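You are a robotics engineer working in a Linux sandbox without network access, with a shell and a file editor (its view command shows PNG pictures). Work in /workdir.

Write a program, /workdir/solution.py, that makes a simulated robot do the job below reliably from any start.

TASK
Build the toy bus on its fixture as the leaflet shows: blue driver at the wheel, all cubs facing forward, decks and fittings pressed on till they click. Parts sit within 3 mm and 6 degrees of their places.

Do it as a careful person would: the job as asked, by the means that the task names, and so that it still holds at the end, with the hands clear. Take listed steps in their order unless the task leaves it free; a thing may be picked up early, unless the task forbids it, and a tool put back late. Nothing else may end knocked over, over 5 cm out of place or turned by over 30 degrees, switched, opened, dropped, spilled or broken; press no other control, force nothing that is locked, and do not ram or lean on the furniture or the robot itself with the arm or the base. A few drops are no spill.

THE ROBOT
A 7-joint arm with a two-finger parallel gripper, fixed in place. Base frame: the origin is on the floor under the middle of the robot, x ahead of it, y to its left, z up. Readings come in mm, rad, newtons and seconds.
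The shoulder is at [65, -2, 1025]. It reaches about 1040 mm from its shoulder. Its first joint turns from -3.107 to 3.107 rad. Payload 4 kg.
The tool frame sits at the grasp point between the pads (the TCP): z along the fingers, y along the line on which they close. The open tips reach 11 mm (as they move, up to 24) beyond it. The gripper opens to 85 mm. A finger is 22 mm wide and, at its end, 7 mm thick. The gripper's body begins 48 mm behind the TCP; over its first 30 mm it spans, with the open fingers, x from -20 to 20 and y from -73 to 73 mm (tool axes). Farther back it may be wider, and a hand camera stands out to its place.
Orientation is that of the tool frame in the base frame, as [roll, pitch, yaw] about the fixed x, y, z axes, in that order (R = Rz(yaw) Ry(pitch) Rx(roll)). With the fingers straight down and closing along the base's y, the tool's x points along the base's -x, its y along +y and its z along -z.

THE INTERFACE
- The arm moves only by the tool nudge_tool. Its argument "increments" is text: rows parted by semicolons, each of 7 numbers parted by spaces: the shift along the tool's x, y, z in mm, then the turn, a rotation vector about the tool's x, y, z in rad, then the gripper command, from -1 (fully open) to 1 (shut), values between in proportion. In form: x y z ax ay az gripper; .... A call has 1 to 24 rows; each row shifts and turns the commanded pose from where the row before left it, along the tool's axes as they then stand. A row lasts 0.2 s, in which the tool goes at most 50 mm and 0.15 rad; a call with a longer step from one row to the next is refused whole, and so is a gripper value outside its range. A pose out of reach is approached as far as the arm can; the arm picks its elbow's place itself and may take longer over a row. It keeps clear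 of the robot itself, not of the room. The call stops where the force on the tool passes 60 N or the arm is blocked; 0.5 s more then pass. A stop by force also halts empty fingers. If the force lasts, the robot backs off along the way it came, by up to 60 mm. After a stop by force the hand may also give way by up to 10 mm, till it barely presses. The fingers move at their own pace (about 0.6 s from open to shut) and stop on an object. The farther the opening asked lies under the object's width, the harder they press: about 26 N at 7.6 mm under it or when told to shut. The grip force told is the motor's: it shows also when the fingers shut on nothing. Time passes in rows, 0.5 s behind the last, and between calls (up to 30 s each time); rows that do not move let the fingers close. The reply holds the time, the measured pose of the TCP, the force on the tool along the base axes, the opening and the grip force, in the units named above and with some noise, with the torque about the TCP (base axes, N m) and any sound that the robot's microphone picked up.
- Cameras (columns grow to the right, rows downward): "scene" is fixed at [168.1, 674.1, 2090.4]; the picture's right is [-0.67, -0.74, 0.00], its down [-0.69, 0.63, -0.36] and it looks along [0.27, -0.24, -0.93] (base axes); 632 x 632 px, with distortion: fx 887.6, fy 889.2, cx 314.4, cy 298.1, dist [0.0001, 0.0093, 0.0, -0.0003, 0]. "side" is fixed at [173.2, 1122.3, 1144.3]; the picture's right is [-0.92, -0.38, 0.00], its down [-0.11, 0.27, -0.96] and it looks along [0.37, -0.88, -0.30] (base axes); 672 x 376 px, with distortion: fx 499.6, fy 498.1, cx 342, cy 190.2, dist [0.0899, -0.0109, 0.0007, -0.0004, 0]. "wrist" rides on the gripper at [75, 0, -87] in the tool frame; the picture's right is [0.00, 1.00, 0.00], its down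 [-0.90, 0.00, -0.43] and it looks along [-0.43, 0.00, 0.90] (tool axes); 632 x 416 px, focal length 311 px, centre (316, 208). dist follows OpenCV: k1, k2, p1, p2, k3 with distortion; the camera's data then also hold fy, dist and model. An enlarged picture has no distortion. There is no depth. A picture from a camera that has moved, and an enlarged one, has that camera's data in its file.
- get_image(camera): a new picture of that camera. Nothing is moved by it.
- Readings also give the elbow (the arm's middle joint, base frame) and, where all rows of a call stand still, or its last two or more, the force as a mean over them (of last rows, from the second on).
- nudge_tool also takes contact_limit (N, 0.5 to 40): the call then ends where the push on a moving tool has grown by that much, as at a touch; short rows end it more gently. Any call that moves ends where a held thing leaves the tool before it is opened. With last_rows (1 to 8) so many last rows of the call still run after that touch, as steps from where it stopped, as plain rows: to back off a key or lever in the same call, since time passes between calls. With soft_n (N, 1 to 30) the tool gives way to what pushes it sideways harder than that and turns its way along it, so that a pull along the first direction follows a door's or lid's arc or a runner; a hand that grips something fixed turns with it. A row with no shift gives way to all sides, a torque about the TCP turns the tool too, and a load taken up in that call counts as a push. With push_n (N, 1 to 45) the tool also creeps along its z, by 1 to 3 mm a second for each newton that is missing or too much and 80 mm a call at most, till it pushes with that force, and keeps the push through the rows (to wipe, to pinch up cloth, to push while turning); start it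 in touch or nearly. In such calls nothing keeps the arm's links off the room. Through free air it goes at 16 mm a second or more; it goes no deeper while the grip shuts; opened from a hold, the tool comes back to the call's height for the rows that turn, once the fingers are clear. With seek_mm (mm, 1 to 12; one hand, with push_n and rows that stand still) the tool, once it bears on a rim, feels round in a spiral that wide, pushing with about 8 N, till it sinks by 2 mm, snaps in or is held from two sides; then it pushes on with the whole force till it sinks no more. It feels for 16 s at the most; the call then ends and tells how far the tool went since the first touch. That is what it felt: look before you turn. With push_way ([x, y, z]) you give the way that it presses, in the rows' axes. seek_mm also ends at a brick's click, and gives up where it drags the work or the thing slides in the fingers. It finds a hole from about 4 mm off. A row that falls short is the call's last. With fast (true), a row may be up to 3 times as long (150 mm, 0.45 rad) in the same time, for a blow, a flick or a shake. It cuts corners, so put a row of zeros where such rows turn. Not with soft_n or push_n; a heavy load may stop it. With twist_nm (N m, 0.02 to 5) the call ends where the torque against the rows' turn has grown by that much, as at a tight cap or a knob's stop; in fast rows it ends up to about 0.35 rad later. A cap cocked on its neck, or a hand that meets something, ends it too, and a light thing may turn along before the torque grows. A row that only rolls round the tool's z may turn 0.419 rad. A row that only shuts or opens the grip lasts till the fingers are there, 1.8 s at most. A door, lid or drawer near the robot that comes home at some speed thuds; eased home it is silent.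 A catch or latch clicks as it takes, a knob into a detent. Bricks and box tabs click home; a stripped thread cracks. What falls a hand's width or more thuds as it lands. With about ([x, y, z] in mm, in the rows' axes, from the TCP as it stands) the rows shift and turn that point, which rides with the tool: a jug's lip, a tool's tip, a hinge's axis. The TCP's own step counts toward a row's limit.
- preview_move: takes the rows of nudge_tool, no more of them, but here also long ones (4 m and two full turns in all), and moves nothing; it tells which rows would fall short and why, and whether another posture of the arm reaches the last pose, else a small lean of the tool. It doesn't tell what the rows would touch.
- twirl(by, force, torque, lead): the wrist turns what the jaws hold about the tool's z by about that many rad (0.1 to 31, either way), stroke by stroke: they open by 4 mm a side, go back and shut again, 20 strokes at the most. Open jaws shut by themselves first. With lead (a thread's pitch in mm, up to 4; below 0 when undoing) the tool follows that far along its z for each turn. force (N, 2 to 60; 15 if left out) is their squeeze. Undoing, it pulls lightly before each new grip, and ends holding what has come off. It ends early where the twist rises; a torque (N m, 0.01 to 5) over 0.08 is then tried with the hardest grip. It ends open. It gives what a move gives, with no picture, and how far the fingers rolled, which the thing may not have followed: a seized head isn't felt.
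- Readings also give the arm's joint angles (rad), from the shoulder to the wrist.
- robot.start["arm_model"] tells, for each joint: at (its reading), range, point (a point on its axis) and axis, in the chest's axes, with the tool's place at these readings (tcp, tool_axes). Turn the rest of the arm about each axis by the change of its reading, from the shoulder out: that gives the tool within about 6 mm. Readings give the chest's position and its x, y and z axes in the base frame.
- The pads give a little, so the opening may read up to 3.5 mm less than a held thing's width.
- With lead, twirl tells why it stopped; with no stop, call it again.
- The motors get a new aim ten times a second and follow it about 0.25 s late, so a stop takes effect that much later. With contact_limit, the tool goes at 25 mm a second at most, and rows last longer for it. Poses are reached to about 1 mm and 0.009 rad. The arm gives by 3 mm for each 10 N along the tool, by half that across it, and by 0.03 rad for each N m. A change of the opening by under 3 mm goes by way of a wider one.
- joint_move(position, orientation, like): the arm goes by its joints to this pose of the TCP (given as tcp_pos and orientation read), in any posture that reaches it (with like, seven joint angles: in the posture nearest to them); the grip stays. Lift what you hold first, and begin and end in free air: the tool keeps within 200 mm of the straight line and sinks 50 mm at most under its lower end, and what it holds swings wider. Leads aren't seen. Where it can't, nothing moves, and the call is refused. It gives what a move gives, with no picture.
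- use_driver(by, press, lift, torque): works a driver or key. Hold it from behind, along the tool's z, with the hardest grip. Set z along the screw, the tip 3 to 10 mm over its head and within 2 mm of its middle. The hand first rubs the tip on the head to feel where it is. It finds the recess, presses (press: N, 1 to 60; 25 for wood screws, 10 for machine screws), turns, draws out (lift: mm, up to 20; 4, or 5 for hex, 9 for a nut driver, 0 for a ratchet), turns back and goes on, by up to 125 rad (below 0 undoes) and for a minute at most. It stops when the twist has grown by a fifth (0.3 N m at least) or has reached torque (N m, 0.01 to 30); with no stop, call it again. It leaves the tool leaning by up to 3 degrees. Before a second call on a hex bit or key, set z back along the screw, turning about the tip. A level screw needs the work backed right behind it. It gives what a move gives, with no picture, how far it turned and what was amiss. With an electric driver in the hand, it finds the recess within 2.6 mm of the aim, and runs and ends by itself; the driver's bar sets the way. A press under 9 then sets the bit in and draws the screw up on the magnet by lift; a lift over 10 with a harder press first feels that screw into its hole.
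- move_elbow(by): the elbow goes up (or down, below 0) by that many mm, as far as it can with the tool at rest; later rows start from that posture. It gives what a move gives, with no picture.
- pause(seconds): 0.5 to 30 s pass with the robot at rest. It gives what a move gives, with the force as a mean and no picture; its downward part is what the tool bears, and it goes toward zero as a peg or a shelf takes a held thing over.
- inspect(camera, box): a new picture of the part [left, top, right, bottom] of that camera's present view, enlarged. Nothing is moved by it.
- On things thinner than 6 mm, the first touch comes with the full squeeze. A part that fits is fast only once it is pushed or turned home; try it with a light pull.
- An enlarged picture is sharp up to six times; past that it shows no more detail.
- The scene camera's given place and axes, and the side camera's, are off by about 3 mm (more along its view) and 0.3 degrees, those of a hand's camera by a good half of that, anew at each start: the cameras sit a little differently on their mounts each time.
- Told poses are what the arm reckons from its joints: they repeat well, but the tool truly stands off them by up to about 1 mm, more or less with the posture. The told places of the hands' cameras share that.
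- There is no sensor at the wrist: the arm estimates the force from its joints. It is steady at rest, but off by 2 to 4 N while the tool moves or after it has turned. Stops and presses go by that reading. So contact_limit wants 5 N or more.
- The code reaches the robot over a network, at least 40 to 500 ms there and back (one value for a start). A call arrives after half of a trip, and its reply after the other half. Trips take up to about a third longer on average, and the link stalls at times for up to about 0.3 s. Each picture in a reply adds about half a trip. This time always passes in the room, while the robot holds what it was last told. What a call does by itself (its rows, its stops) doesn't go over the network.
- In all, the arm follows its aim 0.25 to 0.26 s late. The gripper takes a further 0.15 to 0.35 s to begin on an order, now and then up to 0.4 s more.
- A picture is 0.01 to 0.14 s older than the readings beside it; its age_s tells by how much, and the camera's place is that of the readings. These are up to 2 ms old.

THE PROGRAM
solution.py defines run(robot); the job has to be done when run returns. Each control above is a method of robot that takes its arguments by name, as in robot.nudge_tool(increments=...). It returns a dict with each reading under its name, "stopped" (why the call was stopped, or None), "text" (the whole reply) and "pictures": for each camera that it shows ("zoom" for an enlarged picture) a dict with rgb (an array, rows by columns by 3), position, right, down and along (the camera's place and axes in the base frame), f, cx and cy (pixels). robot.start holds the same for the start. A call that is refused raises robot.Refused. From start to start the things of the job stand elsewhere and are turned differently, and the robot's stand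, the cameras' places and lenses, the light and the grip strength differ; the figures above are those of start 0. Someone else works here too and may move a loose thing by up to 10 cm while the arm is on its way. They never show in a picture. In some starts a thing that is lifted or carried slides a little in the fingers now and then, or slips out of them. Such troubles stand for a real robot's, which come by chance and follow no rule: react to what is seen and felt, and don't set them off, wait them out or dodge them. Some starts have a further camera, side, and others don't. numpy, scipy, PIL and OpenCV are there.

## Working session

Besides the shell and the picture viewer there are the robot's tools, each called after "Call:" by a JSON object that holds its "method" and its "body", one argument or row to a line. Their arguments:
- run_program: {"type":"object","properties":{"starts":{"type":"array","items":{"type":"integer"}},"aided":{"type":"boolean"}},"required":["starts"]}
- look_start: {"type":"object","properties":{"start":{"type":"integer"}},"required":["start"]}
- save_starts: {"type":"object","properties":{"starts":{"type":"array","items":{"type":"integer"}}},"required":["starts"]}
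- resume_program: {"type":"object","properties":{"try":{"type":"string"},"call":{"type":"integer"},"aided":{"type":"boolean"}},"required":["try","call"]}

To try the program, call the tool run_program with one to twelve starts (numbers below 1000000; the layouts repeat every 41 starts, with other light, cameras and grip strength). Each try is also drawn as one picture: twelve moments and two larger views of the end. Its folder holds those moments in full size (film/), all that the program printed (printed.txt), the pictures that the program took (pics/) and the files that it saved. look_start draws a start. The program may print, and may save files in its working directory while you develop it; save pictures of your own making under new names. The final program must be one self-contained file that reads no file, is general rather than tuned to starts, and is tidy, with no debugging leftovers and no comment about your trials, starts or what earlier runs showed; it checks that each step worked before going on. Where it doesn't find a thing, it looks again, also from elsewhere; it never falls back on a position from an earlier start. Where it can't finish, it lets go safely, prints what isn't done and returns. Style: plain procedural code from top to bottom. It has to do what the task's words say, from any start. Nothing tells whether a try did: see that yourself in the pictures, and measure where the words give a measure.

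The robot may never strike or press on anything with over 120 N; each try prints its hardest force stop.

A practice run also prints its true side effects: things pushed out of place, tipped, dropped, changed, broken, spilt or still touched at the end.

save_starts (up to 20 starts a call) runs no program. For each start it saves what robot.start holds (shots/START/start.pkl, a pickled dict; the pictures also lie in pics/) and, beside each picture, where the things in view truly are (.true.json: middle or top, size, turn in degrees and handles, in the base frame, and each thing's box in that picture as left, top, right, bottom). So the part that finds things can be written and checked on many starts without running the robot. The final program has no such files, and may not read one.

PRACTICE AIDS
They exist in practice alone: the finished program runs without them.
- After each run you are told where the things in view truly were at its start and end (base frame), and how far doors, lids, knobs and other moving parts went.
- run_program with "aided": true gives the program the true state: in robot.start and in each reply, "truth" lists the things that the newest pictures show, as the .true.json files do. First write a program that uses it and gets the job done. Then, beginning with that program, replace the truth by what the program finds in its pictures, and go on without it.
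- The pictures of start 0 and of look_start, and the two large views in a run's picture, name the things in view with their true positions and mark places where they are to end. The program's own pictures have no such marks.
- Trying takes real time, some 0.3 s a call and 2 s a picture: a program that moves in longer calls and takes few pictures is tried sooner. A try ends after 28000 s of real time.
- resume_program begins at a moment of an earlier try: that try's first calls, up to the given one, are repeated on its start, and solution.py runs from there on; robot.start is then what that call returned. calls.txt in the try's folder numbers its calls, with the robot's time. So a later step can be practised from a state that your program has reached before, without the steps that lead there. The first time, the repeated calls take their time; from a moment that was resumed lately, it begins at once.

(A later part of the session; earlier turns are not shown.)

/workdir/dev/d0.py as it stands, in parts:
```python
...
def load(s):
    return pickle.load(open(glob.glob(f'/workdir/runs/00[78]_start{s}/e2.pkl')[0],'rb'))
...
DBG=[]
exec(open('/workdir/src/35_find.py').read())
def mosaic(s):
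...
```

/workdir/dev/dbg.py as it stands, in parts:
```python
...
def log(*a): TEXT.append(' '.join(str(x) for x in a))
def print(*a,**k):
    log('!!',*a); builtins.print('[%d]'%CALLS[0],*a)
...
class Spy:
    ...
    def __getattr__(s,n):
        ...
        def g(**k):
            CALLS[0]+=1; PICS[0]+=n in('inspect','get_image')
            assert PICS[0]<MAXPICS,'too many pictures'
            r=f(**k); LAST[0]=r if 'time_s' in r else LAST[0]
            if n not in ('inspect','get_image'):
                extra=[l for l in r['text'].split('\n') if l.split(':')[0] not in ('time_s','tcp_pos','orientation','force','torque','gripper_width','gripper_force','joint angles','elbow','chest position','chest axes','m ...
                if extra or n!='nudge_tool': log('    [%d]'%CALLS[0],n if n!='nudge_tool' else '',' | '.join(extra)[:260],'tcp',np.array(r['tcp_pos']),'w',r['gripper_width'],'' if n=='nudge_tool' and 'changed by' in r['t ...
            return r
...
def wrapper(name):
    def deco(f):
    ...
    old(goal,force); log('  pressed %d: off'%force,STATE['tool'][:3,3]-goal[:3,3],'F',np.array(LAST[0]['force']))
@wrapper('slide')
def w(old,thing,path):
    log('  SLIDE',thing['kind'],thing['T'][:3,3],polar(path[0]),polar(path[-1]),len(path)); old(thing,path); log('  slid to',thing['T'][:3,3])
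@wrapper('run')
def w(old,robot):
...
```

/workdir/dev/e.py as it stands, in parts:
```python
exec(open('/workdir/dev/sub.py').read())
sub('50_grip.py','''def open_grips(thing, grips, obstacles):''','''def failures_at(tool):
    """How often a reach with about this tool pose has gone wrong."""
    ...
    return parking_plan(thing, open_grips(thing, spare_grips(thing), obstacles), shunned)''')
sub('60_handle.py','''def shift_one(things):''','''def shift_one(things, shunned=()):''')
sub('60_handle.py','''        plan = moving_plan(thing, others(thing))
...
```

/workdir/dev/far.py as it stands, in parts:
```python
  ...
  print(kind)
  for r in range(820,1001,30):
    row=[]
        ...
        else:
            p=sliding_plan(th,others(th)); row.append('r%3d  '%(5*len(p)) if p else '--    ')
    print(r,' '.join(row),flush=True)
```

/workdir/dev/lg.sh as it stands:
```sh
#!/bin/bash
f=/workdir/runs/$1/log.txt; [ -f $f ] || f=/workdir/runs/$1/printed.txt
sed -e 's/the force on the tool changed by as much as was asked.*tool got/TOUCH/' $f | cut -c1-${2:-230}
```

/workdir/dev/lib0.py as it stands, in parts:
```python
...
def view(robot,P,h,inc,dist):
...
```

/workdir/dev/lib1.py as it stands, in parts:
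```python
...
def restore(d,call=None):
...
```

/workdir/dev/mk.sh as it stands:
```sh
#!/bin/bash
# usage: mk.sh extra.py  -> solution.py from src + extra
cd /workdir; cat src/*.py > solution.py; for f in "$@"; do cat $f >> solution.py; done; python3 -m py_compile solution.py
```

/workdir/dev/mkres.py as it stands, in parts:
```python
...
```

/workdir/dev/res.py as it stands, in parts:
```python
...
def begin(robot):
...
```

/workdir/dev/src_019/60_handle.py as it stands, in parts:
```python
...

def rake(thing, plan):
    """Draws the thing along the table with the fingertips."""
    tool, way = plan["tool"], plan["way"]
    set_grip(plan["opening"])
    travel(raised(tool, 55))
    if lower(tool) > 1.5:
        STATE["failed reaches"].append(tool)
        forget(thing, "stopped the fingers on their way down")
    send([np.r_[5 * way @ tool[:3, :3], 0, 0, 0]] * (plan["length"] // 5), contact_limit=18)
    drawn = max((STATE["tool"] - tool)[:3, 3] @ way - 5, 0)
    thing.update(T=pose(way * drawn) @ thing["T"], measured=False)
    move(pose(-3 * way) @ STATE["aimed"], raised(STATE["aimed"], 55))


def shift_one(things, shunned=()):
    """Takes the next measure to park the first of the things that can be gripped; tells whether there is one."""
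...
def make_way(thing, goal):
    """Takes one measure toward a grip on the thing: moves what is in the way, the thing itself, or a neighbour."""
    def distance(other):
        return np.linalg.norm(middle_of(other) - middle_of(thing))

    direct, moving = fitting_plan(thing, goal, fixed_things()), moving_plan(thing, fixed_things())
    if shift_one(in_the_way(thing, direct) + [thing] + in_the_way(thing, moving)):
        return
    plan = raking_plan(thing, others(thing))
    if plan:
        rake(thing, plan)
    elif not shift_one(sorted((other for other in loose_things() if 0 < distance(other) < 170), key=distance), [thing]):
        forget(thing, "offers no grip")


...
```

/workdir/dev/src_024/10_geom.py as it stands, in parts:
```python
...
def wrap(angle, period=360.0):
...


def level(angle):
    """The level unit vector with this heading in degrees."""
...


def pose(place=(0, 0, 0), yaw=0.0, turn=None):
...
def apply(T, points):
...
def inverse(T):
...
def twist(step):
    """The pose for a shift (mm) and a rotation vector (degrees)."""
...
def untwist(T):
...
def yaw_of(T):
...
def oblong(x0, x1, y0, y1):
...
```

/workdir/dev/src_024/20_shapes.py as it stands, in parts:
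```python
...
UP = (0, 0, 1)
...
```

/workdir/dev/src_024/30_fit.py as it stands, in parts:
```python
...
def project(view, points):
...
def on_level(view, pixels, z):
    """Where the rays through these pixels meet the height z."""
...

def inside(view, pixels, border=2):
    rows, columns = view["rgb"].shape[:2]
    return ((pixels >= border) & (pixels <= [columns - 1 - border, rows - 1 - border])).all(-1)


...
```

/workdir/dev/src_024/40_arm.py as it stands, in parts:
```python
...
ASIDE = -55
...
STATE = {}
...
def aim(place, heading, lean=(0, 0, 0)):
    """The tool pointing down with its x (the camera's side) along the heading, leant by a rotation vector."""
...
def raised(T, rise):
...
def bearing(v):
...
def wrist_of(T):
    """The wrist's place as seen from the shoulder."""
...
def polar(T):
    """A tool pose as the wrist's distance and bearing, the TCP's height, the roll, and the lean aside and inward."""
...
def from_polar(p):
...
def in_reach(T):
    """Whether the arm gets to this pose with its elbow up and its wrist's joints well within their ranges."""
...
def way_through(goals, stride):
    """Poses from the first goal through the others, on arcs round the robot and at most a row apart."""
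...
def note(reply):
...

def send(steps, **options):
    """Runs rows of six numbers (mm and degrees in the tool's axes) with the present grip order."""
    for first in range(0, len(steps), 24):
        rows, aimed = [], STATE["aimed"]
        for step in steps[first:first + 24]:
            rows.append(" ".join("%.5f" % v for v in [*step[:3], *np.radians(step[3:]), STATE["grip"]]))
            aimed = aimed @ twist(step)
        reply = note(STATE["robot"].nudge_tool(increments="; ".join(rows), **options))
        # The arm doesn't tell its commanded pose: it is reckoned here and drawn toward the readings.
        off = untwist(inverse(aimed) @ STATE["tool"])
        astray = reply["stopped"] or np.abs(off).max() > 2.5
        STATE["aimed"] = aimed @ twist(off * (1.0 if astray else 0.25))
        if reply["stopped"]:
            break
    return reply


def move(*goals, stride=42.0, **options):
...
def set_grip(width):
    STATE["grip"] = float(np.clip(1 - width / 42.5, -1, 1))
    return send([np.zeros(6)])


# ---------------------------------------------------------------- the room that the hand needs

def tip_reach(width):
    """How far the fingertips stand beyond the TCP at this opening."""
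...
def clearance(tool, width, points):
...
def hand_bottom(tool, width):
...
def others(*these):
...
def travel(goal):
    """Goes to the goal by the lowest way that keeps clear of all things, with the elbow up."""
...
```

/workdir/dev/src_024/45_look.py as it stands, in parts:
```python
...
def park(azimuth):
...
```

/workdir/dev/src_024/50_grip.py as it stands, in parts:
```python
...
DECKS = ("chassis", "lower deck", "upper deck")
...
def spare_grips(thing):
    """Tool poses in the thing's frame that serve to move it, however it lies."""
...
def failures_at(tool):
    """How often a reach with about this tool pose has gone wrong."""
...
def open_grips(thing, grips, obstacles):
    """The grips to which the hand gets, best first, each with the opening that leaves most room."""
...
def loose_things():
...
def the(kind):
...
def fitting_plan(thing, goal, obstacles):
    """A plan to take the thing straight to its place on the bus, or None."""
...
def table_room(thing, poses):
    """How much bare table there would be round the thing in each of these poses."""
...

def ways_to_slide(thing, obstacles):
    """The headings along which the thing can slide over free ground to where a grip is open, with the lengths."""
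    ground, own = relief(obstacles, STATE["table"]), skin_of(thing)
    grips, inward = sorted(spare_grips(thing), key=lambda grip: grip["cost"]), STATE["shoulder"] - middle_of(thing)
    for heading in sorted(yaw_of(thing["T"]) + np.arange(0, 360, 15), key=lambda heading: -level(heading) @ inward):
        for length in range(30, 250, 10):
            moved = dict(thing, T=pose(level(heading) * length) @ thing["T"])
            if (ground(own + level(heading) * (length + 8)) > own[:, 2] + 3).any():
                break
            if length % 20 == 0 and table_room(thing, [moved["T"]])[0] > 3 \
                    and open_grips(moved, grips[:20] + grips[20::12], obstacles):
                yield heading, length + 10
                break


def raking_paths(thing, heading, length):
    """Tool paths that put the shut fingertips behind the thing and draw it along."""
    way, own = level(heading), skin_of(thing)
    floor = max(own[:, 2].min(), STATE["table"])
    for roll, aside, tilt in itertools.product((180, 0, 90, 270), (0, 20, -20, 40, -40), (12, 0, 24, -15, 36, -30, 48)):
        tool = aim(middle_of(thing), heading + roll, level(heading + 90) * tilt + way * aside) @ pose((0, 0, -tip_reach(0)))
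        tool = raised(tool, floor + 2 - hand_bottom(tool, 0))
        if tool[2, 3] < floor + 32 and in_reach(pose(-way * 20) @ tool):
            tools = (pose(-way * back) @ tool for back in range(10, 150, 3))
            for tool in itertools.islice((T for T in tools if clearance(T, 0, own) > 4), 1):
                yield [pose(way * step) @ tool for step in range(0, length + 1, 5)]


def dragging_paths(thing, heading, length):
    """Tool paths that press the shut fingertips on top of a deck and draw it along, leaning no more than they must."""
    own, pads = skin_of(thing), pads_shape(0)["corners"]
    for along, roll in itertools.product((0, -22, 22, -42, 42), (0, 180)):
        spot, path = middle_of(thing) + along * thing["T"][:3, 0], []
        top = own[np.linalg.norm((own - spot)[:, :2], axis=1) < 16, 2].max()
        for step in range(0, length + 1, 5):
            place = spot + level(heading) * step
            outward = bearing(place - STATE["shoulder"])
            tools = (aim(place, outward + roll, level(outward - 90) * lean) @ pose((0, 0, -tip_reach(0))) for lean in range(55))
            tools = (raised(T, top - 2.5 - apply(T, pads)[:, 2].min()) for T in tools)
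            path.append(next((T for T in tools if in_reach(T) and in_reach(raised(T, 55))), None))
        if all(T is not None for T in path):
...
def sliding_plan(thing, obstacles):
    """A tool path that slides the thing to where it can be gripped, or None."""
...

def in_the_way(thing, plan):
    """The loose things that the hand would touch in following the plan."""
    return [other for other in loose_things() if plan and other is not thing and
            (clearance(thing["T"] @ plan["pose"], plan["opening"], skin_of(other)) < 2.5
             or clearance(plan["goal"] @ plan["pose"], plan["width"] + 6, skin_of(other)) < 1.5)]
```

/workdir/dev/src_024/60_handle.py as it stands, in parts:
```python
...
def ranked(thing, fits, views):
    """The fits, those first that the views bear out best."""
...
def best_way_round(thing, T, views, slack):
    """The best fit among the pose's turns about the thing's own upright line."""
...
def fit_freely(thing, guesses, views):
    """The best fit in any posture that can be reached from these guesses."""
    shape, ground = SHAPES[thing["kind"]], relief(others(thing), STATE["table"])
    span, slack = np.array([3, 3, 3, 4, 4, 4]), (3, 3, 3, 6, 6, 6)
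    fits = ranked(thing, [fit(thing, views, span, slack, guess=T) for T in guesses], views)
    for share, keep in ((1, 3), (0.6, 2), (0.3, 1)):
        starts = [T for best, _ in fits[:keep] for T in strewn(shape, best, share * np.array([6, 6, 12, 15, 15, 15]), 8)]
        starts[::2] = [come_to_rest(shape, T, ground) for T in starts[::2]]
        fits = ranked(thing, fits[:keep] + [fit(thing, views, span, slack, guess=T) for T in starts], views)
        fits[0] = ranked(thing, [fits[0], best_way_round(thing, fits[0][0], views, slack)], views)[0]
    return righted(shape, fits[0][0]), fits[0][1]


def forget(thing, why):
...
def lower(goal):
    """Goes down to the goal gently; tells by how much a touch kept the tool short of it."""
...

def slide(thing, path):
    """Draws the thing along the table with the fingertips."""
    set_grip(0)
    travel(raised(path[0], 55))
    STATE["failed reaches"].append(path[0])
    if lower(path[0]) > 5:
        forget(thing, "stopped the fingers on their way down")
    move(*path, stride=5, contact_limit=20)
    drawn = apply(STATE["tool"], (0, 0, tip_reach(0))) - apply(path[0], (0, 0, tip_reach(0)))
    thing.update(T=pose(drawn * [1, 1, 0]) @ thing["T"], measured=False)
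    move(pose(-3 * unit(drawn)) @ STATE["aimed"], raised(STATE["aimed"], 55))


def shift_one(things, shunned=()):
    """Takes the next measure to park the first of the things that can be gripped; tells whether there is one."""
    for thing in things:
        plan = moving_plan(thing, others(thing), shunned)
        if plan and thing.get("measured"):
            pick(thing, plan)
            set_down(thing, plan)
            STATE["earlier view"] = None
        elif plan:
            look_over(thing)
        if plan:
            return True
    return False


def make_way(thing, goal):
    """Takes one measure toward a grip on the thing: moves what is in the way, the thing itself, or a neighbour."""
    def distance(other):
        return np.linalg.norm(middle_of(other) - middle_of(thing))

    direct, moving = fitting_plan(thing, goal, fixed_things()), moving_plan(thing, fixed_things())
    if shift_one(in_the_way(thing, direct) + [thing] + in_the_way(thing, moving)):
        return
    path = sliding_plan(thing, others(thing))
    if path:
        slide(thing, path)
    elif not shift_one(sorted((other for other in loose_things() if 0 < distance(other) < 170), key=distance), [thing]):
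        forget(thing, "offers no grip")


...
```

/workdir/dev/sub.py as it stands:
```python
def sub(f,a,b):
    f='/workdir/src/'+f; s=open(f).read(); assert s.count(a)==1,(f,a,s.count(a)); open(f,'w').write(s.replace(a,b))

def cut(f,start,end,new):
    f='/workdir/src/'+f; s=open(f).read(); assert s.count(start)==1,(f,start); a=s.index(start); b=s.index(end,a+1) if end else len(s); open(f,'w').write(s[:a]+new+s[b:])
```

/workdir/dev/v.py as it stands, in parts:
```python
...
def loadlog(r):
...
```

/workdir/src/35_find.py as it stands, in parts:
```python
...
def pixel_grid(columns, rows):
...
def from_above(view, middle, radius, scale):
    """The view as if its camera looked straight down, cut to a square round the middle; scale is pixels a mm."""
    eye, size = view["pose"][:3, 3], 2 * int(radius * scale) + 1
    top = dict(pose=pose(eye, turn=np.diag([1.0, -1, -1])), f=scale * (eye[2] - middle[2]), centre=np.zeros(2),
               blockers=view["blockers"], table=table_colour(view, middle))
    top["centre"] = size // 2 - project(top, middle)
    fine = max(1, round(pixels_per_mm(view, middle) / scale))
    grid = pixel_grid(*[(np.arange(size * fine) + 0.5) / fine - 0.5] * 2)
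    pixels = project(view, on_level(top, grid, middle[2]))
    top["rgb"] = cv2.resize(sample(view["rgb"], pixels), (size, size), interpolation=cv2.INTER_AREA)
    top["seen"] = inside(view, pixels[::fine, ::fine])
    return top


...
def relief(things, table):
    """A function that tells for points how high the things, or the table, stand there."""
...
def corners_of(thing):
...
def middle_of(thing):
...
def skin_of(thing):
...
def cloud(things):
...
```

```bash
cd /workdir; python3 - <<'E'
exec(open('/workdir/dev/sub.py').read())
cut('35_find.py','''    grid = pixel_grid(*[(np.arange(size * fine)''','''    return top
''','''    corners = oblong(0, size, 0, size) - 0.5
    rays = apply(inverse(view["pose"]), on_level(top, corners, middle[2])) @ lens(view).T
    warp = np.linalg.lstsq(np.c_[(corners + 0.5) * fine - 0.5, np.ones(4)], rays, rcond=None)[0].T
    rgb = cv2.warpPerspective(view["rgb"], warp, (size * fine,) * 2, flags=cv2.INTER_LINEAR | cv2.WARP_INVERSE_MAP,
                              borderMode=cv2.BORDER_REPLICATE)
    top["rgb"] = cv2.resize(rgb, (size, size), interpolation=cv2.INTER_AREA)
    top["seen"] = inside(view, project(view, on_level(top, pixel_grid(*[np.arange(size)] * 2), middle[2])))
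''')
sub('35_find.py','''    corners = oblong(0, size, 0, size) - 0.5
    rays = apply(inverse(view["pose"]), on_level(top, corners, middle[2])) @ lens(view).T
    warp = np.linalg.lstsq(np.c_[(corners + 0.5) * fine - 0.5, np.ones(4)], rays, rcond=None)[0].T
''','''    finer = dict(top, f=top["f"] * fine, centre=(top["centre"] + 0.5) * fine - 0.5)
    warp = camera_matrix(view) @ np.linalg.inv(camera_matrix(finer))
''')
sub('30_fit.py','''def inside(''','''def camera_matrix(view):
    """The matrix that takes a direction in the base frame to a pixel."""
    return np.vstack([np.c_[np.eye(2) * view["f"], view["centre"]], UP]) @ view["pose"][:3, :3].T


def inside(''')
E
timeout 300 python3 dev/t1.py
```

```text
base 95.292
17.777586221694946 312.856 MB
stitch [31.2  0.2 12. ]
from_above [145.3   1.9 120.4]
slopes [ 65.    0.3 137. ]
table_top [74.   0.2 15.1]
spread [ 13.1   0.3 129.1]
paint_maps [ 28.2   1.5 137. ]
first_hits [  1.1   5.  144.1]
search [ 61.8   1.9 122.8]
refine [  0.6   4.2 137. ]
[np.float64(0.67), np.float64(0.75), np.float64(0.81), np.float64(0.76), np.float64(0.68), np.float64(0.71), np.float64(0.83), np.float64(0.54), np.float64(0.6), np.float64(0.73), np.float64(0.62), np.float64(0.7), np.float64(0.72), np.float64(0.7), np.float64(0.66), np.float64(0.71), np.float64(0.78), np.float64(0.64), np.float64(0.53), np.float64(0.52), np.float64(0.51), np.float64(0.47), np.float64(0.68)]
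```

```bash
cd /workdir; python3 - <<'E'
exec(open('/workdir/dev/sub.py').read())
cut('50_grip.py','def ways_to_slide(','def in_the_way(','''def ways_to_slide(thing, obstacles):
    """The headings along which the thing can slide over free ground to where a grip is open, with the lengths."""
    def detour(turn):
        askew = abs(wrap(turn - 90, 180)) if thing["kind"] in DECKS else 0
        return abs(wrap(yaw_of(thing["T"]) + turn - bearing(STATE["shoulder"] - middle_of(thing)))) + 1.5 * askew

    ground, own = relief(obstacles, STATE["table"]), skin_of(thing)
    grips = sorted(spare_grips(thing), key=lambda grip: grip["cost"])
    for heading in yaw_of(thing["T"]) + np.array(sorted(range(0, 360, 15), key=detour)):
        for length in range(30, 250, 10):
            moved = dict(thing, T=pose(level(heading) * length) @ thing["T"])
            if (ground(own + level(heading) * (length + 8)) > own[:, 2] + 3).any():
                break
            fits = length % 20 == 0 and table_room(thing, [moved["T"]])[0] > 3
            if fits and open_grips(moved, grips[:20] + grips[20::12], obstacles):
                yield heading, length + 10
                break


def raking_paths(thing, heading, length):
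    """Openings and tool paths that set the fingertips behind the thing and draw it along the heading.

    Behind a deck that lies far off, the hand begins with a strong lean and rights itself on the way.
    """
    def tool_at(shift, tilt):
        T = aim(middle_of(thing) + way * shift, heading + roll, level(heading + 90) * tilt + way * aside)
        T = T @ pose((0, 0, -tip_reach(opening)))
        return raised(T, height - hand_bottom(T, opening))

    way, own, deck = level(heading), skin_of(thing), thing["kind"] in DECKS
    height = max(own[:, 2].min(), STATE["table"]) + 2
    hands = list(itertools.product([12], (180, 0, 90, 270), (0, 20, -20, 40, -40)))
    if deck:
        height = max(height, np.percentile(own[:, 2], 75) - 9)
        hands = [(60, 180, 0), (60, 0, 0), *itertools.product([0], (180, 0), (0, 12, -12, 24, -24))]
    for (opening, roll, aside), tilt in itertools.product(hands, (12, 0, 24, -15, 36, -30, 42, 47, 52)):
        if tool_at(0, tilt)[2, 3] < height + 30 and in_reach(tool_at(-20, tilt)):
            backs = (back for back in range(10, 150, 3) if clearance(tool_at(-back, tilt), opening, own) > 3)
            for back in itertools.islice(backs, 1):
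                yield opening, [tool_at(step - back, max(tilt - 0.2 * step * deck, min(tilt, 12)))
                                for step in range(0, length + 1, 5)]


def raking_plan(thing, obstacles):
    """A plan to draw the thing to where it can be gripped, or None."""
    points = cloud(obstacles)[::2]
    for heading, length in ways_to_slide(thing, obstacles):
        for opening, path in raking_paths(thing, heading, length):
            if not failures_at(path[0]) and all(in_reach(T) and clearance(T, opening, points) > 2
                                                for T in [raised(path[0], 40), *path[::2]]):
                return dict(path=path, opening=opening, way=level(heading))
    return None


''')
cut('60_handle.py','def slide(','def shift_one(','''def rake(thing, plan):
    """Draws the thing along the table with the fingertips."""
    path, way, tips = plan["path"], plan["way"], (0, 0, tip_reach(plan["opening"]))
    set_grip(plan["opening"])
    travel(raised(path[0], 40))
    STATE["failed reaches"].append(path[0])
    if lower(path[0]) > 1.5:
        forget(thing, "stopped the fingers on their way down")
    move(*path, stride=6, contact_limit=18)
    drawn = max((apply(STATE["tool"], tips) - apply(path[0], tips)) @ way - 5, 0)
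    thing.update(T=pose(way * drawn) @ thing["T"], measured=False)
    move(pose(-3 * way) @ STATE["aimed"], raised(STATE["aimed"], 40))


''')
sub('60_handle.py','''    path = sliding_plan(thing, others(thing))
    if path:
        slide(thing, path)
''','''    plan = raking_plan(thing, others(thing))
    if plan:
        rake(thing, plan)
''')
sub('60_handle.py','''        fits[0] = ranked(thing, [fits[0], best_way_round(thing, fits[0][0], views, slack)], views)[0]
''','''        flipped = fits[0][0] @ pose(shape["middle"]) @ twist([0, 0, 0, 180, 0, 0]) @ pose(-shape["middle"])
        rivals = [best_way_round(thing, T, views, slack) for T in (fits[0][0], flipped)]
        fits[0] = ranked(thing, [fits[0], *rivals], views)[0]
''')
s=open('/workdir/dev/dbg.py').read()
a=s.index("@wrapper('slide')"); b=s.index("@wrapper('run')")
s=s[:a]+'''@wrapper('rake')
def w(old,thing,plan):
    path=plan['path']; log('  RAKE',thing['kind'],thing['T'][:3,3],plan['opening'],polar(path[0]),polar(path[-1]),len(path)); old(thing,plan); log('  raked to',thing['T'][:3,3])
'''+s[b:]
open('/workdir/dev/dbg.py','w').write(s)
s=open('/workdir/dev/far.py').read()
s=s.replace("p=sliding_plan(th,others(th)); row.append('r%3d  '%(5*len(p)) if p else '--    ')","p=raking_plan(th,others(th)); row.append('%s%3d  '%('R' if p['opening'] else 'r',5*len(p['path'])) if p else '--    ')").replace('range(820,1001,30)','range(820,961,20)')
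open('/workdir/dev/far.py','w').write(s)
E
dev/mk.sh; time python3 dev/far.py "upper deck" chassis
```

```text
upper deck
820 grip   grip   grip   grip   R 55   R115   R135  
840 grip   grip   grip   grip   R 55   R135   R155  
860 grip   grip   grip   grip   R 75   R135   R195  
880 grip   grip   grip   grip   R 95   R155   R215  
900 grip   grip   grip   r 55   r115   R175   r235  
920 grip   grip   grip   r 75   r135   --     --    
940 grip   grip   grip   --     --     --     --    
960 grip   grip   grip   --     --     --     --    
chassis
820 grip   grip   grip   grip   R 55   R115   R135  
840 grip   grip   grip   grip   R 55   R135   R155  
860 grip   grip   grip   grip   R 75   R155   R175  
880 grip   grip   grip   grip   R 95   R155   R215  
900 grip   grip   grip   r 55   r115   R175   r235  
920 grip   grip   grip   r 75   --     --     --    
940 grip   grip   grip   --     --     --     --    
960 grip   grip   grip   --     --     --     --    
real	1m2.007s
user	1m0.966s
sys	0m0.190s
```

```bash
cd /workdir; cat > dev/t2.py <<'E'
exec(open('/workdir/dev/lib1.py').read())
seen={}
for f in sorted(glob.glob('runs/0*_start*/dbg.pkl')):
    s=int(f.split('start')[1].split('/')[0])
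    if s%41 in seen or int(f.split('/')[1][:3])<13: continue
    try:
        d=pickle.load(open(f,'rb')); restore(d,100)
        if len(d['snaps'])<8: continue
        out=[]
        for k in DECKS:
            t=the(k); v=t['T'][:3,3]-STATE['shoulder']
            if k=='chassis': restore(d,sorted(d['snaps'])[2]); t=the(k); v=t['T'][:3,3]-STATE['shoulder']
            out.append('%s r=%.0f yaw=%.0f'%(k,np.hypot(*v[:2]),abs(wrap(yaw_of(t['T'])-bearing(v),180))))
        far=max(loose_things(),key=lambda t:np.hypot(*(t['T'][:3,3]-STATE['shoulder'])[:2])*(t['kind'] not in DECKS))
        seen[s%41]=' | '.join(out)+' | far %s %.0f'%(far['kind'],np.hypot(*(far['T'][:3,3]-STATE['shoulder'])[:2]))+' fixture %s'%the('fixture')['T'][:2,3].round()
    except Exception as e: pass
for k in sorted(seen): print(k,seen[k])
E
python3 dev/t2.py
```

```text
0 chassis r=601 yaw=50 | lower deck r=731 yaw=43 | upper deck r=837 yaw=66 | far ballast 697 fixture [551. 240.]
1 chassis r=618 yaw=37 | lower deck r=616 yaw=38 | upper deck r=694 yaw=30 | far windscreen 769 fixture [501. 241.]
2 chassis r=569 yaw=44 | lower deck r=632 yaw=47 | upper deck r=810 yaw=76 | far cub 678 fixture [550. 140.]
3 chassis r=484 yaw=32 | lower deck r=668 yaw=56 | upper deck r=721 yaw=67 | far cub 644 fixture [550. 190.]
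4 chassis r=712 yaw=12 | lower deck r=774 yaw=63 | upper deck r=900 yaw=30 | far cub 772 fixture [600. 290.]
5 chassis r=698 yaw=47 | lower deck r=775 yaw=47 | upper deck r=849 yaw=51 | far windscreen 813 fixture [650. 241.]
6 chassis r=601 yaw=46 | lower deck r=737 yaw=44 | upper deck r=900 yaw=29 | far windscreen 787 fixture [600. 240.]
7 chassis r=465 yaw=39 | lower deck r=587 yaw=35 | upper deck r=656 yaw=38 | far windscreen 542 fixture [450. 140.]
8 chassis r=586 yaw=55 | lower deck r=694 yaw=38 | upper deck r=822 yaw=72 | far ballast 705 fixture [550. 240.]
9 chassis r=410 yaw=17 | lower deck r=737 yaw=30 | upper deck r=803 yaw=26 | far cub 763 fixture [500. 340.]
10 chassis r=528 yaw=4 | lower deck r=564 yaw=38 | upper deck r=619 yaw=17 | far cub 590 fixture [451. 190.]
11 chassis r=557 yaw=62 | lower deck r=693 yaw=48 | upper deck r=831 yaw=62 | far pillar 762 fixture [600. 190.]
12 chassis r=651 yaw=20 | lower deck r=763 yaw=37 | upper deck r=941 yaw=29 | far windscreen 813 fixture [600. 291.]
13 chassis r=746 yaw=65 | lower deck r=748 yaw=34 | upper deck r=914 yaw=0 | far ballast 769 fixture [550. 339.]
14 chassis r=459 yaw=66 | lower deck r=711 yaw=62 | upper deck r=911 yaw=41 | far cub 795 fixture [650. 189.]
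15 chassis r=697 yaw=71 | lower deck r=711 yaw=44 | upper deck r=800 yaw=47 | far cub 773 fixture [550. 290.]
16 chassis r=712 yaw=84 | lower deck r=806 yaw=60 | upper deck r=875 yaw=39 | far cub 822 fixture [649. 241.]
17 chassis r=634 yaw=75 | lower deck r=700 yaw=51 | upper deck r=701 yaw=61 | far cub 789 fixture [600. 140.]
18 chassis r=596 yaw=78 | lower deck r=673 yaw=46 | upper deck r=762 yaw=74 | far cub 704 fixture [550. 190.]
19 chassis r=465 yaw=40 | lower deck r=602 yaw=48 | upper deck r=674 yaw=74 | far windscreen 597 fixture [500. 140.]
20 chassis r=705 yaw=36 | lower deck r=797 yaw=37 | upper deck r=880 yaw=58 | far bonnet 743 fixture [550. 340.]
21 chassis r=528 yaw=36 | lower deck r=649 yaw=43 | upper deck r=715 yaw=30 | far cub 667 fixture [550. 191.]
22 chassis r=470 yaw=30 | lower deck r=614 yaw=37 | upper deck r=720 yaw=75 | far cub 612 fixture [450. 240.]
23 chassis r=776 yaw=42 | lower deck r=770 yaw=35 | upper deck r=867 yaw=31 | far ballast 745 fixture [550. 340.]
24 chassis r=443 yaw=2 | lower deck r=644 yaw=49 | upper deck r=690 yaw=60 | far cub 642 fixture [550. 140.]
25 chassis r=494 yaw=60 | lower deck r=661 yaw=46 | upper deck r=719 yaw=64 | far cub 687 fixture [550. 191.]
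26 chassis r=763 yaw=24 | lower deck r=737 yaw=47 | upper deck r=831 yaw=26 | far cub 773 fixture [550. 339.]
27 chassis r=596 yaw=13 | lower deck r=693 yaw=43 | upper deck r=749 yaw=76 | far cub 732 fixture [551. 240.]
28 chassis r=634 yaw=27 | lower deck r=674 yaw=34 | upper deck r=703 yaw=44 | far cub 701 fixture [499. 290.]
```

```bash
cd /workdir; dev/lg.sh 024_start54 300 | grep -v move_elbow | grep -n -B8 -A12 -E "!! Setback" | cut -c1-330 | head -90
```

```text
63-  fit[210] in_hand lower deck a=0.70 d= [-0.02 -0.05  0.47  0.   -0.14 -0.  ]
64-    [214]  heard: snap | stopped in row 15: TOUCH tcp [550.3 337.2 795.9] w 52.0 
65-  pressed 9: off [ 0.   0.1 -0.1] F [-2.1  0.2  1.6]
66-  fit[222] check_fit lower deck a=0.64 d= [ 0.32  0.35 -0.46 -0.23 -0.57 -0.01]
67-STEP 5 ('steering wheel', None, 'lower deck', (41, 0, 30)) call 222 t=399 cpu 34
68-  fit[229] look_over steering wheel a=0.77 d= [ 0.64  0.43 -0.12 -0.    0.    0.48]
69-  pick steering wheel [402.12 340.14 741.17] yaw 114.3 lean 0 tilt 0 w 19.0 31.0 room 6.0 to [550.41 298.52 795.17] lean 0 
70-  fit[236] reach_for steering wheel a=0.82 d= [ 0.1  -0.64 -0.   -0.    0.    0.03]
71:!! Setback: the steering wheel isn't between the fingers as it should be
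72-!! STOCK call 241 - 252 lacking {} gone ['bonnet'] new ['bonnet [437, 362, 762] 0.80 LEAN 156', 'steering wheel [402, 340, 741] 0.40']
73-  fit[258] look_over bonnet a=0.29 d= [ 1.69  1.67 -2.55 -0.    0.    3.42]
74-  fit[258] FREE look_over bonnet a=0.68 d= [  -0.51    0.42    0.46   71.5  -144.87   22.07]
75-     lean 1 bottom 0.0
76-  fit[264] look_over steering wheel a=0.78 d= [ 0.35  0.19  0.41 -0.   -0.   -1.  ]
77-  pick steering wheel [402.37 340.14 740.97] yaw 114.4 lean 0 tilt 0 w 19.0 31.0 room 6.1 to [550.41 298.52 795.17] lean 0 
78-  fit[271] reach_for steering wheel a=0.85 d= [-0.13 -0.35  0.   -0.    0.    0.04]
79-  fit[275] in_hand steering wheel a=0.71 d= [ 0.4   0.06 -0.05  0.   -0.88 -0.  ]
80-  held w=18.8 f=33.3
81-  fit[278] in_hand steering wheel a=0.79 d= [-0.09 -0.02  0.14  0.   -0.01 -0.  ]
82-    [282]  heard: snap | stopped in row 19: TOUCH tcp [550.3 298.4 828.8] w 18.8 
83-  pressed 9: off [ 0.03 -0.12  0.  ] F [1.  0.7 0.8]
--
177-STEP 15 ('upper deck', None, 'lower deck', (-16, 0, 72)) call 571 t=1050 cpu 126
178- check_bus call 571
179-  fit[577] check_fit lower deck a=0.62 d= [-0.14 -0.19  0.54 -0.15 -0.47  0.01]
180-  fit[583] check_bus cub a=0.66 d= [-0.07 -0.31  0.41  0.18  0.28 -0.37]
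181-  fit[583] check_bus cub a=0.64 d= [-0.33 -0.4  -0.03  1.23  0.47 -0.33]
182-  fit[583] check_bus cub a=0.70 d= [-0.14 -0.15  0.81  0.03 -0.22  0.64]
183-  fit[590] look_over upper deck a=0.85 d= [-0.96  0.33 -0.23 -0.    0.   -0.03]
184-  pick upper deck [718.57 635.3  740.77] yaw -136.1 lean 0 tilt 36 w 52.0 64.0 room 5.9 to [550.63 355.4  837.17] lean 0 
185:!! Setback: the arm didn't get to its goal
186-    [601] joint_move  tcp [ 349.8  276.3 1055.5] w 64.3 [ 0.73  0.22 -0.04  1.57  0.01  1.34  0.01]
187-  pick upper deck [718.57 635.3  740.77] yaw -136.1 lean 0 tilt 36 w 52.0 64.0 room 5.9 to [550.63 355.4  837.17] lean 0 
188:!! Setback: the arm didn't get to its goal
189-    [611] joint_move  tcp [ 350.4  275.5 1055.2] w 64.3 [ 0.72  0.23 -0.04  1.57  0.01  1.35  0.01]
190-  pick upper deck [718.57 635.3  740.77] yaw -136.1 lean 0 tilt 36 w 52.0 64.0 room 5.9 to [550.63 355.4  837.17] lean 0 
191:!! Setback: the arm didn't get to its goal
192-    [621] joint_move  tcp [ 350.3  275.8 1055.2] w 64.3 [ 0.73  0.22 -0.03  1.57  0.01  1.34  0.01]
193-  pick upper deck [718.57 635.3  740.77] yaw -136.1 lean 0 tilt 36 w 52.0 64.0 room 5.9 to [550.63 355.4  837.17] lean 0 
194-  fit[628] reach_for upper deck a=0.86 d= [ 0.12 -0.31  0.    0.   -0.    0.04]
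195-  fit[632] in_hand upper deck a=0.78 d= [-0.36 -0.13  0.37  0.   -0.06 -0.  ]
196-  held w=52.0 f=33.8
197-  fit[635] in_hand upper deck a=0.80 d= [-0.23 -0.09  0.55  0.    0.28 -0.  ]
198-    [637]  heard: snap | stopped in row 16: TOUCH tcp [550.4 332.  861.3] w 52.0 
199-  pressed 9: off [-0.15 -0.21 -0.1 ] F [1.4 0.7 2.2]
200-  fit[645] check_fit upper deck a=0.77 d= [-0.22 -0.03 -0.29  0.24  0.34  0.18]
201-STEP 16 ('windscreen', None, 'upper deck', (47.3, 0, 7.8)) call 645 t=1211 cpu 134
202-  fit[651] look_over windscreen a=0.69 d= [ 1.35  0.74 -0.07 -0.   -0.   -0.45]
203-  pick windscreen [369.47 512.1  740.97] yaw 129.4 lean 0 tilt 0 w 33.2 45.2 room 6.0 to [550.4  308.1  844.97] lean 0 
```

```bash
cd /workdir; dev/lg.sh 024_start54 300 | sed -n '/pick upper deck/,$p' | head -14;  dev/lg.sh 024_start95 300 | sed -n '/pick upper deck/,$p' | head -8; sed -n 591,602p runs/024_start54/calls.txt; sed -n 233,242p runs/024_start54/calls.txt; cat > dev/t2.py <<'E'
exec(open('/workdir/dev/lib1.py').read())
d=loadlog('024_start54'); print(restore(d,241)); print(STATE['width'],STATE['tool'][:3,3],STATE['failed reaches'][-1][:3,3])
print(restore(d,591))
th=the('upper deck'); plan=fitting_plan(th,the('lower deck')['T']@pose((-16,0,72)),others(th))
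tool=th['T']@plan['pose']; above=max(corners_of(th)[:,2].max()+8-hand_bottom(tool,plan['opening']),15)
print(polar(tool),above,np.linalg.norm(wrist_of(tool)))
def go(*goals):
    way=way_through([STATE['aimed'],*goals],42)
    for T in way: print(polar(T),'%.0f'%np.linalg.norm(wrist_of(T)),in_reach(T))
STATE['joints']=[0]*7
STATE['aimed']=from_polar([400,ASIDE,1035,0,0,0])
travel(raised(tool,above))
E
python3 dev/t2.py
```

```text
  pick upper deck [718.57 635.3  740.77] yaw -136.1 lean 0 tilt 36 w 52.0 64.0 room 5.9 to [550.63 355.4  837.17] lean 0 
    [595] move_elbow out of reach, approached as far as the arm can: row 1 tcp [ 293.9 -331.7 1034.6] w 64.3 [-0.81  0.25  0.2   1.61 -0.05  1.29  0.06]
!! Setback: the arm didn't get to its goal
    [601] joint_move  tcp [ 349.8  276.3 1055.5] w 64.3 [ 0.73  0.22 -0.04  1.57  0.01  1.34  0.01]
  pick upper deck [718.57 635.3  740.77] yaw -136.1 lean 0 tilt 36 w 52.0 64.0 room 5.9 to [550.63 355.4  837.17] lean 0 
    [605] move_elbow out of reach, approached as far as the arm can: row 1 tcp [ 291.3 -330.1 1035.9] w 64.3 [-0.86  0.24  0.13  1.61 -0.03  1.29  0.04]
!! Setback: the arm didn't get to its goal
    [611] joint_move  tcp [ 350.4  275.5 1055.2] w 64.3 [ 0.72  0.23 -0.04  1.57  0.01  1.35  0.01]
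  pick upper deck [718.57 635.3  740.77] yaw -136.1 lean 0 tilt 36 w 52.0 64.0 room 5.9 to [550.63 355.4  837.17] lean 0 
    [615] move_elbow out of reach, approached as far as the arm can: row 1 tcp [ 293.1 -331.5 1035.2] w 64.3 [-0.86  0.25  0.13  1.61 -0.04  1.29  0.04]
!! Setback: the arm didn't get to its goal
    [621] joint_move  tcp [ 350.3  275.8 1055.2] w 64.3 [ 0.73  0.22 -0.03  1.57  0.01  1.34  0.01]
  pick upper deck [718.57 635.3  740.77] yaw -136.1 lean 0 tilt 36 w 52.0 64.0 room 5.9 to [550.63 355.4  837.17] lean 0 
    [625] move_elbow out of reach, approached as far as the arm can: row 1 tcp [ 295.7 -331.  1037. ] w 64.3 [-0.81  0.25  0.19  1.6  -0.04  1.3   0.05]
  pick upper deck [718.59 635.44 740.59] yaw -135.7 lean 0 tilt 36 w 52.0 64.0 room 5.9 to [550.1  355.58 836.99] lean 0 
    [529] move_elbow out of reach, approached as far as the arm can: row 1 tcp [ 293.3 -323.5 1034.4] w 64.7 [-0.58  0.24  0.47  1.64 -0.11  1.28  0.12]
  fit[532] reach_for upper deck a=0.72 d= [-0.07 -0.21  0.    0.   -0.   -0.  ]
  fit[536] in_hand upper deck a=0.79 d= [ 0.47 -0.18  0.17  0.    0.12 -0.  ]
  held w=52.0 f=26.8
  fit[539] in_hand upper deck a=0.79 d= [-0.15 -0.1   0.35  0.    0.11 -0.  ]
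    [543]  heard: snap | stopped in row 17: TOUCH tcp [550.2 333.3 861.8] w 52.0 
  pressed 9: off [-0.1  -0.27 -0.61] F [-0.4 -1.4  2.2]
591 1086.8 s nudge_tool
592 1089.5 s nudge_tool
593 1089.6 s get_image
594 1091.2 s nudge_tool
595 1093.1 s move_elbow
596 1099.0 s nudge_tool
597 1102.6 s nudge_tool
598 1103.6 s nudge_tool
599 1105.4 s nudge_tool
600 1108.5 s nudge_tool
601 1111.5 s joint_move
602 1115.7 s nudge_tool
233 419.6 s nudge_tool
234 420.5 s move_elbow
235 425.7 s nudge_tool
236 425.8 s inspect
237 426.8 s nudge_tool
238 428.8 s nudge_tool
239 429.9 s nudge_tool
240 432.2 s nudge_tool
241 433.1 s nudge_tool
242 438.3 s nudge_tool
241
31.2 [403.8 339.3 815.6] [402.12 340.14 775.21]
590
[710.34  44.43 765.13  -0.54  -0.34 -36.  ] 20.661822131616987 710.4051708458488
[ 400.  -55. 1035.    0.   -0.   -0.] 512 True
[ 408.31  -52.31 1029.52   -0.01   -0.01   -0.97] 515 True
[ 416.63  -49.63 1024.04   -0.03   -0.02   -1.95] 518 True
[ 424.94  -46.94 1018.56   -0.04   -0.03   -2.92] 522 True
[ 433.26  -44.25 1013.08   -0.06   -0.04   -3.89] 525 True
[ 441.57  -41.56 1007.6    -0.07   -0.05   -4.86] 529 True
[ 449.89  -38.88 1002.11   -0.09   -0.05   -5.84] 533 True
[458.2  -36.19 996.63  -0.1   -0.06  -6.81] 536 True
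[466.52 -33.5  991.15  -0.12  -0.07  -7.78] 540 True
[474.83 -30.82 985.67  -0.13  -0.08  -8.76] 545 True
[483.15 -28.13 980.19  -0.14  -0.09  -9.73] 549 True
[491.46 -25.44 974.71  -0.16  -0.1  -10.7 ] 553 True
[499.78 -22.75 969.23  -0.17  -0.11 -11.68] 558 True
[508.09 -20.07 963.75  -0.19  -0.12 -12.65] 562 True
[516.41 -17.38 958.27  -0.2   -0.13 -13.62] 567 True
[524.72 -14.69 952.79  -0.22  -0.14 -14.59] 572 True
[533.04 -12.01 947.3   -0.23  -0.15 -15.57] 577 True
[541.35  -9.32 941.82  -0.25  -0.15 -16.54] 582 True
[549.67  -6.63 936.34  -0.26  -0.16 -17.51] 587 True
[557.98  -3.94 930.86  -0.28  -0.17 -18.49] 593 True
[566.3   -1.26 925.38  -0.29  -0.18 -19.46] 598 True
[574.61   1.43 919.9   -0.3   -0.19 -20.43] 604 True
[582.93   4.12 914.42  -0.32  -0.2  -21.4 ] 609 True
[591.24   6.81 908.94  -0.33  -0.21 -22.38] 615 True
[599.56   9.49 903.46  -0.35  -0.22 -23.35] 621 True
[607.87  12.18 897.98  -0.36  -0.23 -24.32] 627 True
[616.19  14.87 892.5   -0.38  -0.24 -25.3 ] 634 True
[624.5   17.55 887.01  -0.39  -0.25 -26.27] 640 True
[632.82  20.24 881.53  -0.41  -0.25 -27.24] 646 True
[641.13  22.93 876.05  -0.42  -0.26 -28.21] 653 True
[649.45  25.62 870.57  -0.43  -0.27 -29.19] 660 True
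[657.76  28.3  865.09  -0.45  -0.28 -30.16] 667 True
[666.08  30.99 859.61  -0.46  -0.29 -31.13] 673 True
[674.39  33.68 854.13  -0.48  -0.3  -32.11] 681 True
[682.71  36.36 848.65  -0.49  -0.31 -33.08] 688 True
[691.02  39.05 843.17  -0.51  -0.32 -34.05] 695 True
[699.34  41.74 837.69  -0.52  -0.33 -35.03] 702 True
[707.65  44.43 832.21  -0.54  -0.34 -36.  ] 710 True
[709.    44.43 809.    -0.54  -0.34 -36.  ] 710 True
[710.34  44.43 785.79  -0.54  -0.34 -36.  ] 710 True
```

```bash
cd /workdir; cat > dev/t.py <<'E'
def run(robot):
    begin(robot); STATE["wound up"]=False
    th=the('upper deck'); plan=fitting_plan(th,the('lower deck')['T']@pose((-16,0,72)),others(th))
    tool=th['T']@plan['pose']; above=max(corners_of(th)[:,2].max()+8-hand_bottom(tool,plan['opening']),15)
    global go
    def go(*goals):
        r=move(*goals); print('off',untwist(inverse(goals[-1])@STATE['tool']),r['text'][-400:])
        for k in range(2):
            note(robot.pause(seconds=0.5)); print('  pause',untwist(inverse(goals[-1])@STATE['tool']),STATE['joints'])
        r=move(goals[-1]); print('  again',untwist(inverse(goals[-1])@STATE['tool']))
    for k in range(2):
        park(ASIDE); set_grip(64); travel(raised(tool,above))
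E
python3 dev/mkres.py 024_start54 590; dev/mk.sh dev/res.py dev/t.py dev/dbg.py
```

```text
resume at call 590
```

Call:
{"method": "resume_program", "body": {
  "try": "024_start54",
  "call": 590
}}

```text
start 54: the program ran to its end; ended at 1138 s after 24 calls; force stops 0; side effects: none; picture: runs/025_start54/film.png
truly, at the start (base frame, mm): bus chassis middle [406.0, 661.0, 750.0], turned 128.0 degrees; ballast weight middle [667.0, 474.0, 746.0], turned 154.0 degrees; wheel set middle [465.0, 136.0, 763.0], turned -90.0 degrees; wheel set middle [465.0, 74.0, 763.0], turned -90.0 degrees; windscreen middle [369.0, 512.0, 755.0], turned -50.0 degrees; blue driver cub middle [702.0, 413.0, 761.0], turned 69.0 degrees; green passenger cub middle [636.0, 382.0, 761.0], turned -174.0 degrees; green passenger cub middle [713.0, 261.0, 761.0], turned -9.0 degrees; orange passenger cub middle [648.0, 188.0, 761.0], turned 156.0 degrees; orange passenger cub middle [710.0, 146.0, 761.0], turned 10.0 degrees; orange passenger cub middle [740.0, 60.0, 761.0], turned -16.0 degrees; lower deck middle [557.0, 560.0, 759.0], turned -97.0 degrees; steering wheel middle [402.0, 340.0, 748.0], turned -125.0 degrees; deck pillar middle [622.0, 331.0, 765.0], turned 104.0 degrees; deck pillar middle [604.0, 125.0, 765.0], turned 145.0 degrees; deck pillar middle [565.0, 9.0, 765.0], turned 99.0 degrees
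truly, at the end (base frame, mm): bus chassis middle [550.0, 340.0, 766.0], turned -90.0 degrees; ballast weight middle [550.0, 339.0, 770.0], turned 90.0 degrees; wheel set middle [551.0, 391.0, 771.0], turned -90.0 degrees; wheel set middle [551.0, 287.0, 771.0], turned -90.0 degrees; windscreen middle [369.0, 512.0, 755.0], turned -50.0 degrees; blue driver cub middle [550.0, 321.0, 803.0], turned 0.0 degrees; green passenger cub middle [551.0, 391.0, 803.0], turned -1.0 degrees; green passenger cub middle [550.0, 356.0, 803.0], turned 0.0 degrees; orange passenger cub middle [648.0, 188.0, 761.0], turned 156.0 degrees; orange passenger cub middle [710.0, 146.0, 761.0], turned 10.0 degrees; orange passenger cub middle [740.0, 60.0, 761.0], turned -16.0 degrees; lower deck middle [550.0, 340.0, 783.0], turned -90.0 degrees; steering wheel middle [550.0, 299.0, 802.0], turned 31.0 degrees; deck pillar middle [531.0, 416.0, 819.0], turned 160.0 degrees; deck pillar middle [531.0, 296.0, 819.0], turned 144.0 degrees; deck pillar middle [569.0, 296.0, 819.0], turned 138.0 degrees
st position: [-0.0, -0.1, 1024.9]
chest axes: [[1.0, 0.0, 0.0], [0.0, 1.0, 0.0], [0.0, 0.0, 1.0]]
[4]   pause [ 0.65 -0.85  1.5   0.32  0.29 -0.23] [-0.429, 0.278, 0.702, 1.632, -0.192, 1.297, 0.208]
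[5]   pause [ 0.65 -0.85  1.5   0.32  0.29 -0.23] [-0.429, 0.278, 0.702, 1.632, -0.192, 1.297, 0.208]
[6]   again [ 0.5  -0.47  0.7   0.32  0.29 -0.23]
[10] off [10.53  0.59 -7.44  0.04  0.78  0.23] entation: [-3.138, -0.642, 0.761]
force: [-2.3, -1.0, 3.2]
torque: [-0.25, 0.0, -0.28]
gripper_width: 64.8
gripper_force: 0.2
joint angles: [0.735, 1.33, -0.14, 0.508, 0.178, 0.667, -0.066]
elbow: [366.9, 269.8, 1125.9]
joints allow a turn about the tool's z of: [3.316, -3.316]
chest position: [-0.1, -0.2, 1024.9]
chest axes: [[1.0, 0.0001, 0.0002], [-0.0001, 1.0, 0.0001], [-0.0002, -0.0001, 1.0]]
[11]   pause [-0.48  0.81  0.75  0.04 -0.08  0.23] [0.735, 1.342, -0.141, 0.511, 0.178, 0.667, -0.065]
[12]   pause [-0.66  0.88  0.87  0.04 -0.08  0.23] [0.735, 1.342, -0.141, 0.511, 0.178, 0.667, -0.065]
[13]   again [-11.38   0.75   8.29   0.04  -0.99  -0.19]
[15] off [-1.17  1.05  0.9   0.09  0.    0.  ] 9, -330.9, 1034.0]
orientation: [-3.14, 0.0, -0.96]
force: [-1.1, 0.2, -0.1]
torque: [-0.08, -0.05, -0.14]
gripper_width: 64.3
gripper_force: 0.0
joint angles: [-0.787, 0.244, 0.229, 1.62, -0.059, 1.285, 0.066]
elbow: [129.0, -76.8, 1433.1]
joints allow a turn about the tool's z of: [3.316, -3.142]
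chest position: [-0.0, -0.1, 1024.9]
chest axes: [[1.0, 0.0, 0.0], [0.0, 1.0, 0.0], [0.0, 0.0, 1.0]]
[16]   pause [-1.06  0.88  1.2   0.09  0.    0.  ] [-0.785, 0.246, 0.229, 1.62, -0.059, 1.285, 0.066]
[17]   pause [-1.06  0.88  1.1   0.09  0.    0.  ] [-0.785, 0.246, 0.229, 1.62, -0.059, 1.285, 0.066]
[18]   again [-0.82  0.19  0.5   0.09  0.    0.  ]
[21] off [-1.3   0.04  0.77 -0.21  0.1   0.  ] 2.0, 619.3, 784.4]
orientation: [3.138, -0.63, 0.766]
force: [0.0, -0.6, 0.9]
torque: [-0.31, 0.13, -0.1]
gripper_width: 64.3
gripper_force: 0.1
joint angles: [0.735, 1.337, -0.143, 0.527, 0.195, 0.653, -0.075]
elbow: [367.1, 271.0, 1123.1]
joints allow a turn about the tool's z of: [3.316, -3.316]
chest position: [-0.0, -0.1, 1024.9]
chest axes: [[1.0, 0.0, 0.0], [0.0, 1.0, 0.0], [0.0, 0.0, 1.0]]
[22]   pause [-1.36  0.04  0.85 -0.21  0.1   0.  ] [0.735, 1.337, -0.143, 0.527, 0.195, 0.653, -0.075]
[23]   pause [-1.36  0.04  0.85 -0.21  0.1   0.  ] [0.735, 1.337, -0.143, 0.527, 0.195, 0.653, -0.075]
[24]   again [ 0.19 -0.33  0.5  -0.21  0.1   0.  ]
[24] END pics 0 t=1138 cpu 3
```

```bash
cd /workdir; python3 - <<'E'
exec(open('/workdir/dev/sub.py').read())
sub('40_arm.py','''        # The arm doesn't tell its commanded pose: it is reckoned here and drawn toward the readings.
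''','''        if not reply["stopped"] and np.abs(untwist(inverse(aimed) @ STATE["tool"])).max() > 2:
            wait()
        # The arm doesn't tell its commanded pose: it is reckoned here and drawn toward the readings.
''')
sub('40_arm.py','''def send(steps''','''def wait():
    """Gives the arm and the fingers time to catch up with their orders."""
    note(STATE["robot"].pause(seconds=0.6))


def send(steps''')
sub('40_arm.py','''    return send([np.zeros(6)])
''','''    send([np.zeros(6)])
    if abs(STATE["width"] - width) > 2:
        wait()
''')
E
sed -i "s/if extra or n!='nudge_tool': log/if extra or n not in ('nudge_tool','pause'): log/" dev/dbg.py
dev/mk.sh dev/dbg.py; rm -rf dev/src_024; cp -r src dev/src_026
```

```text
(no output)
```

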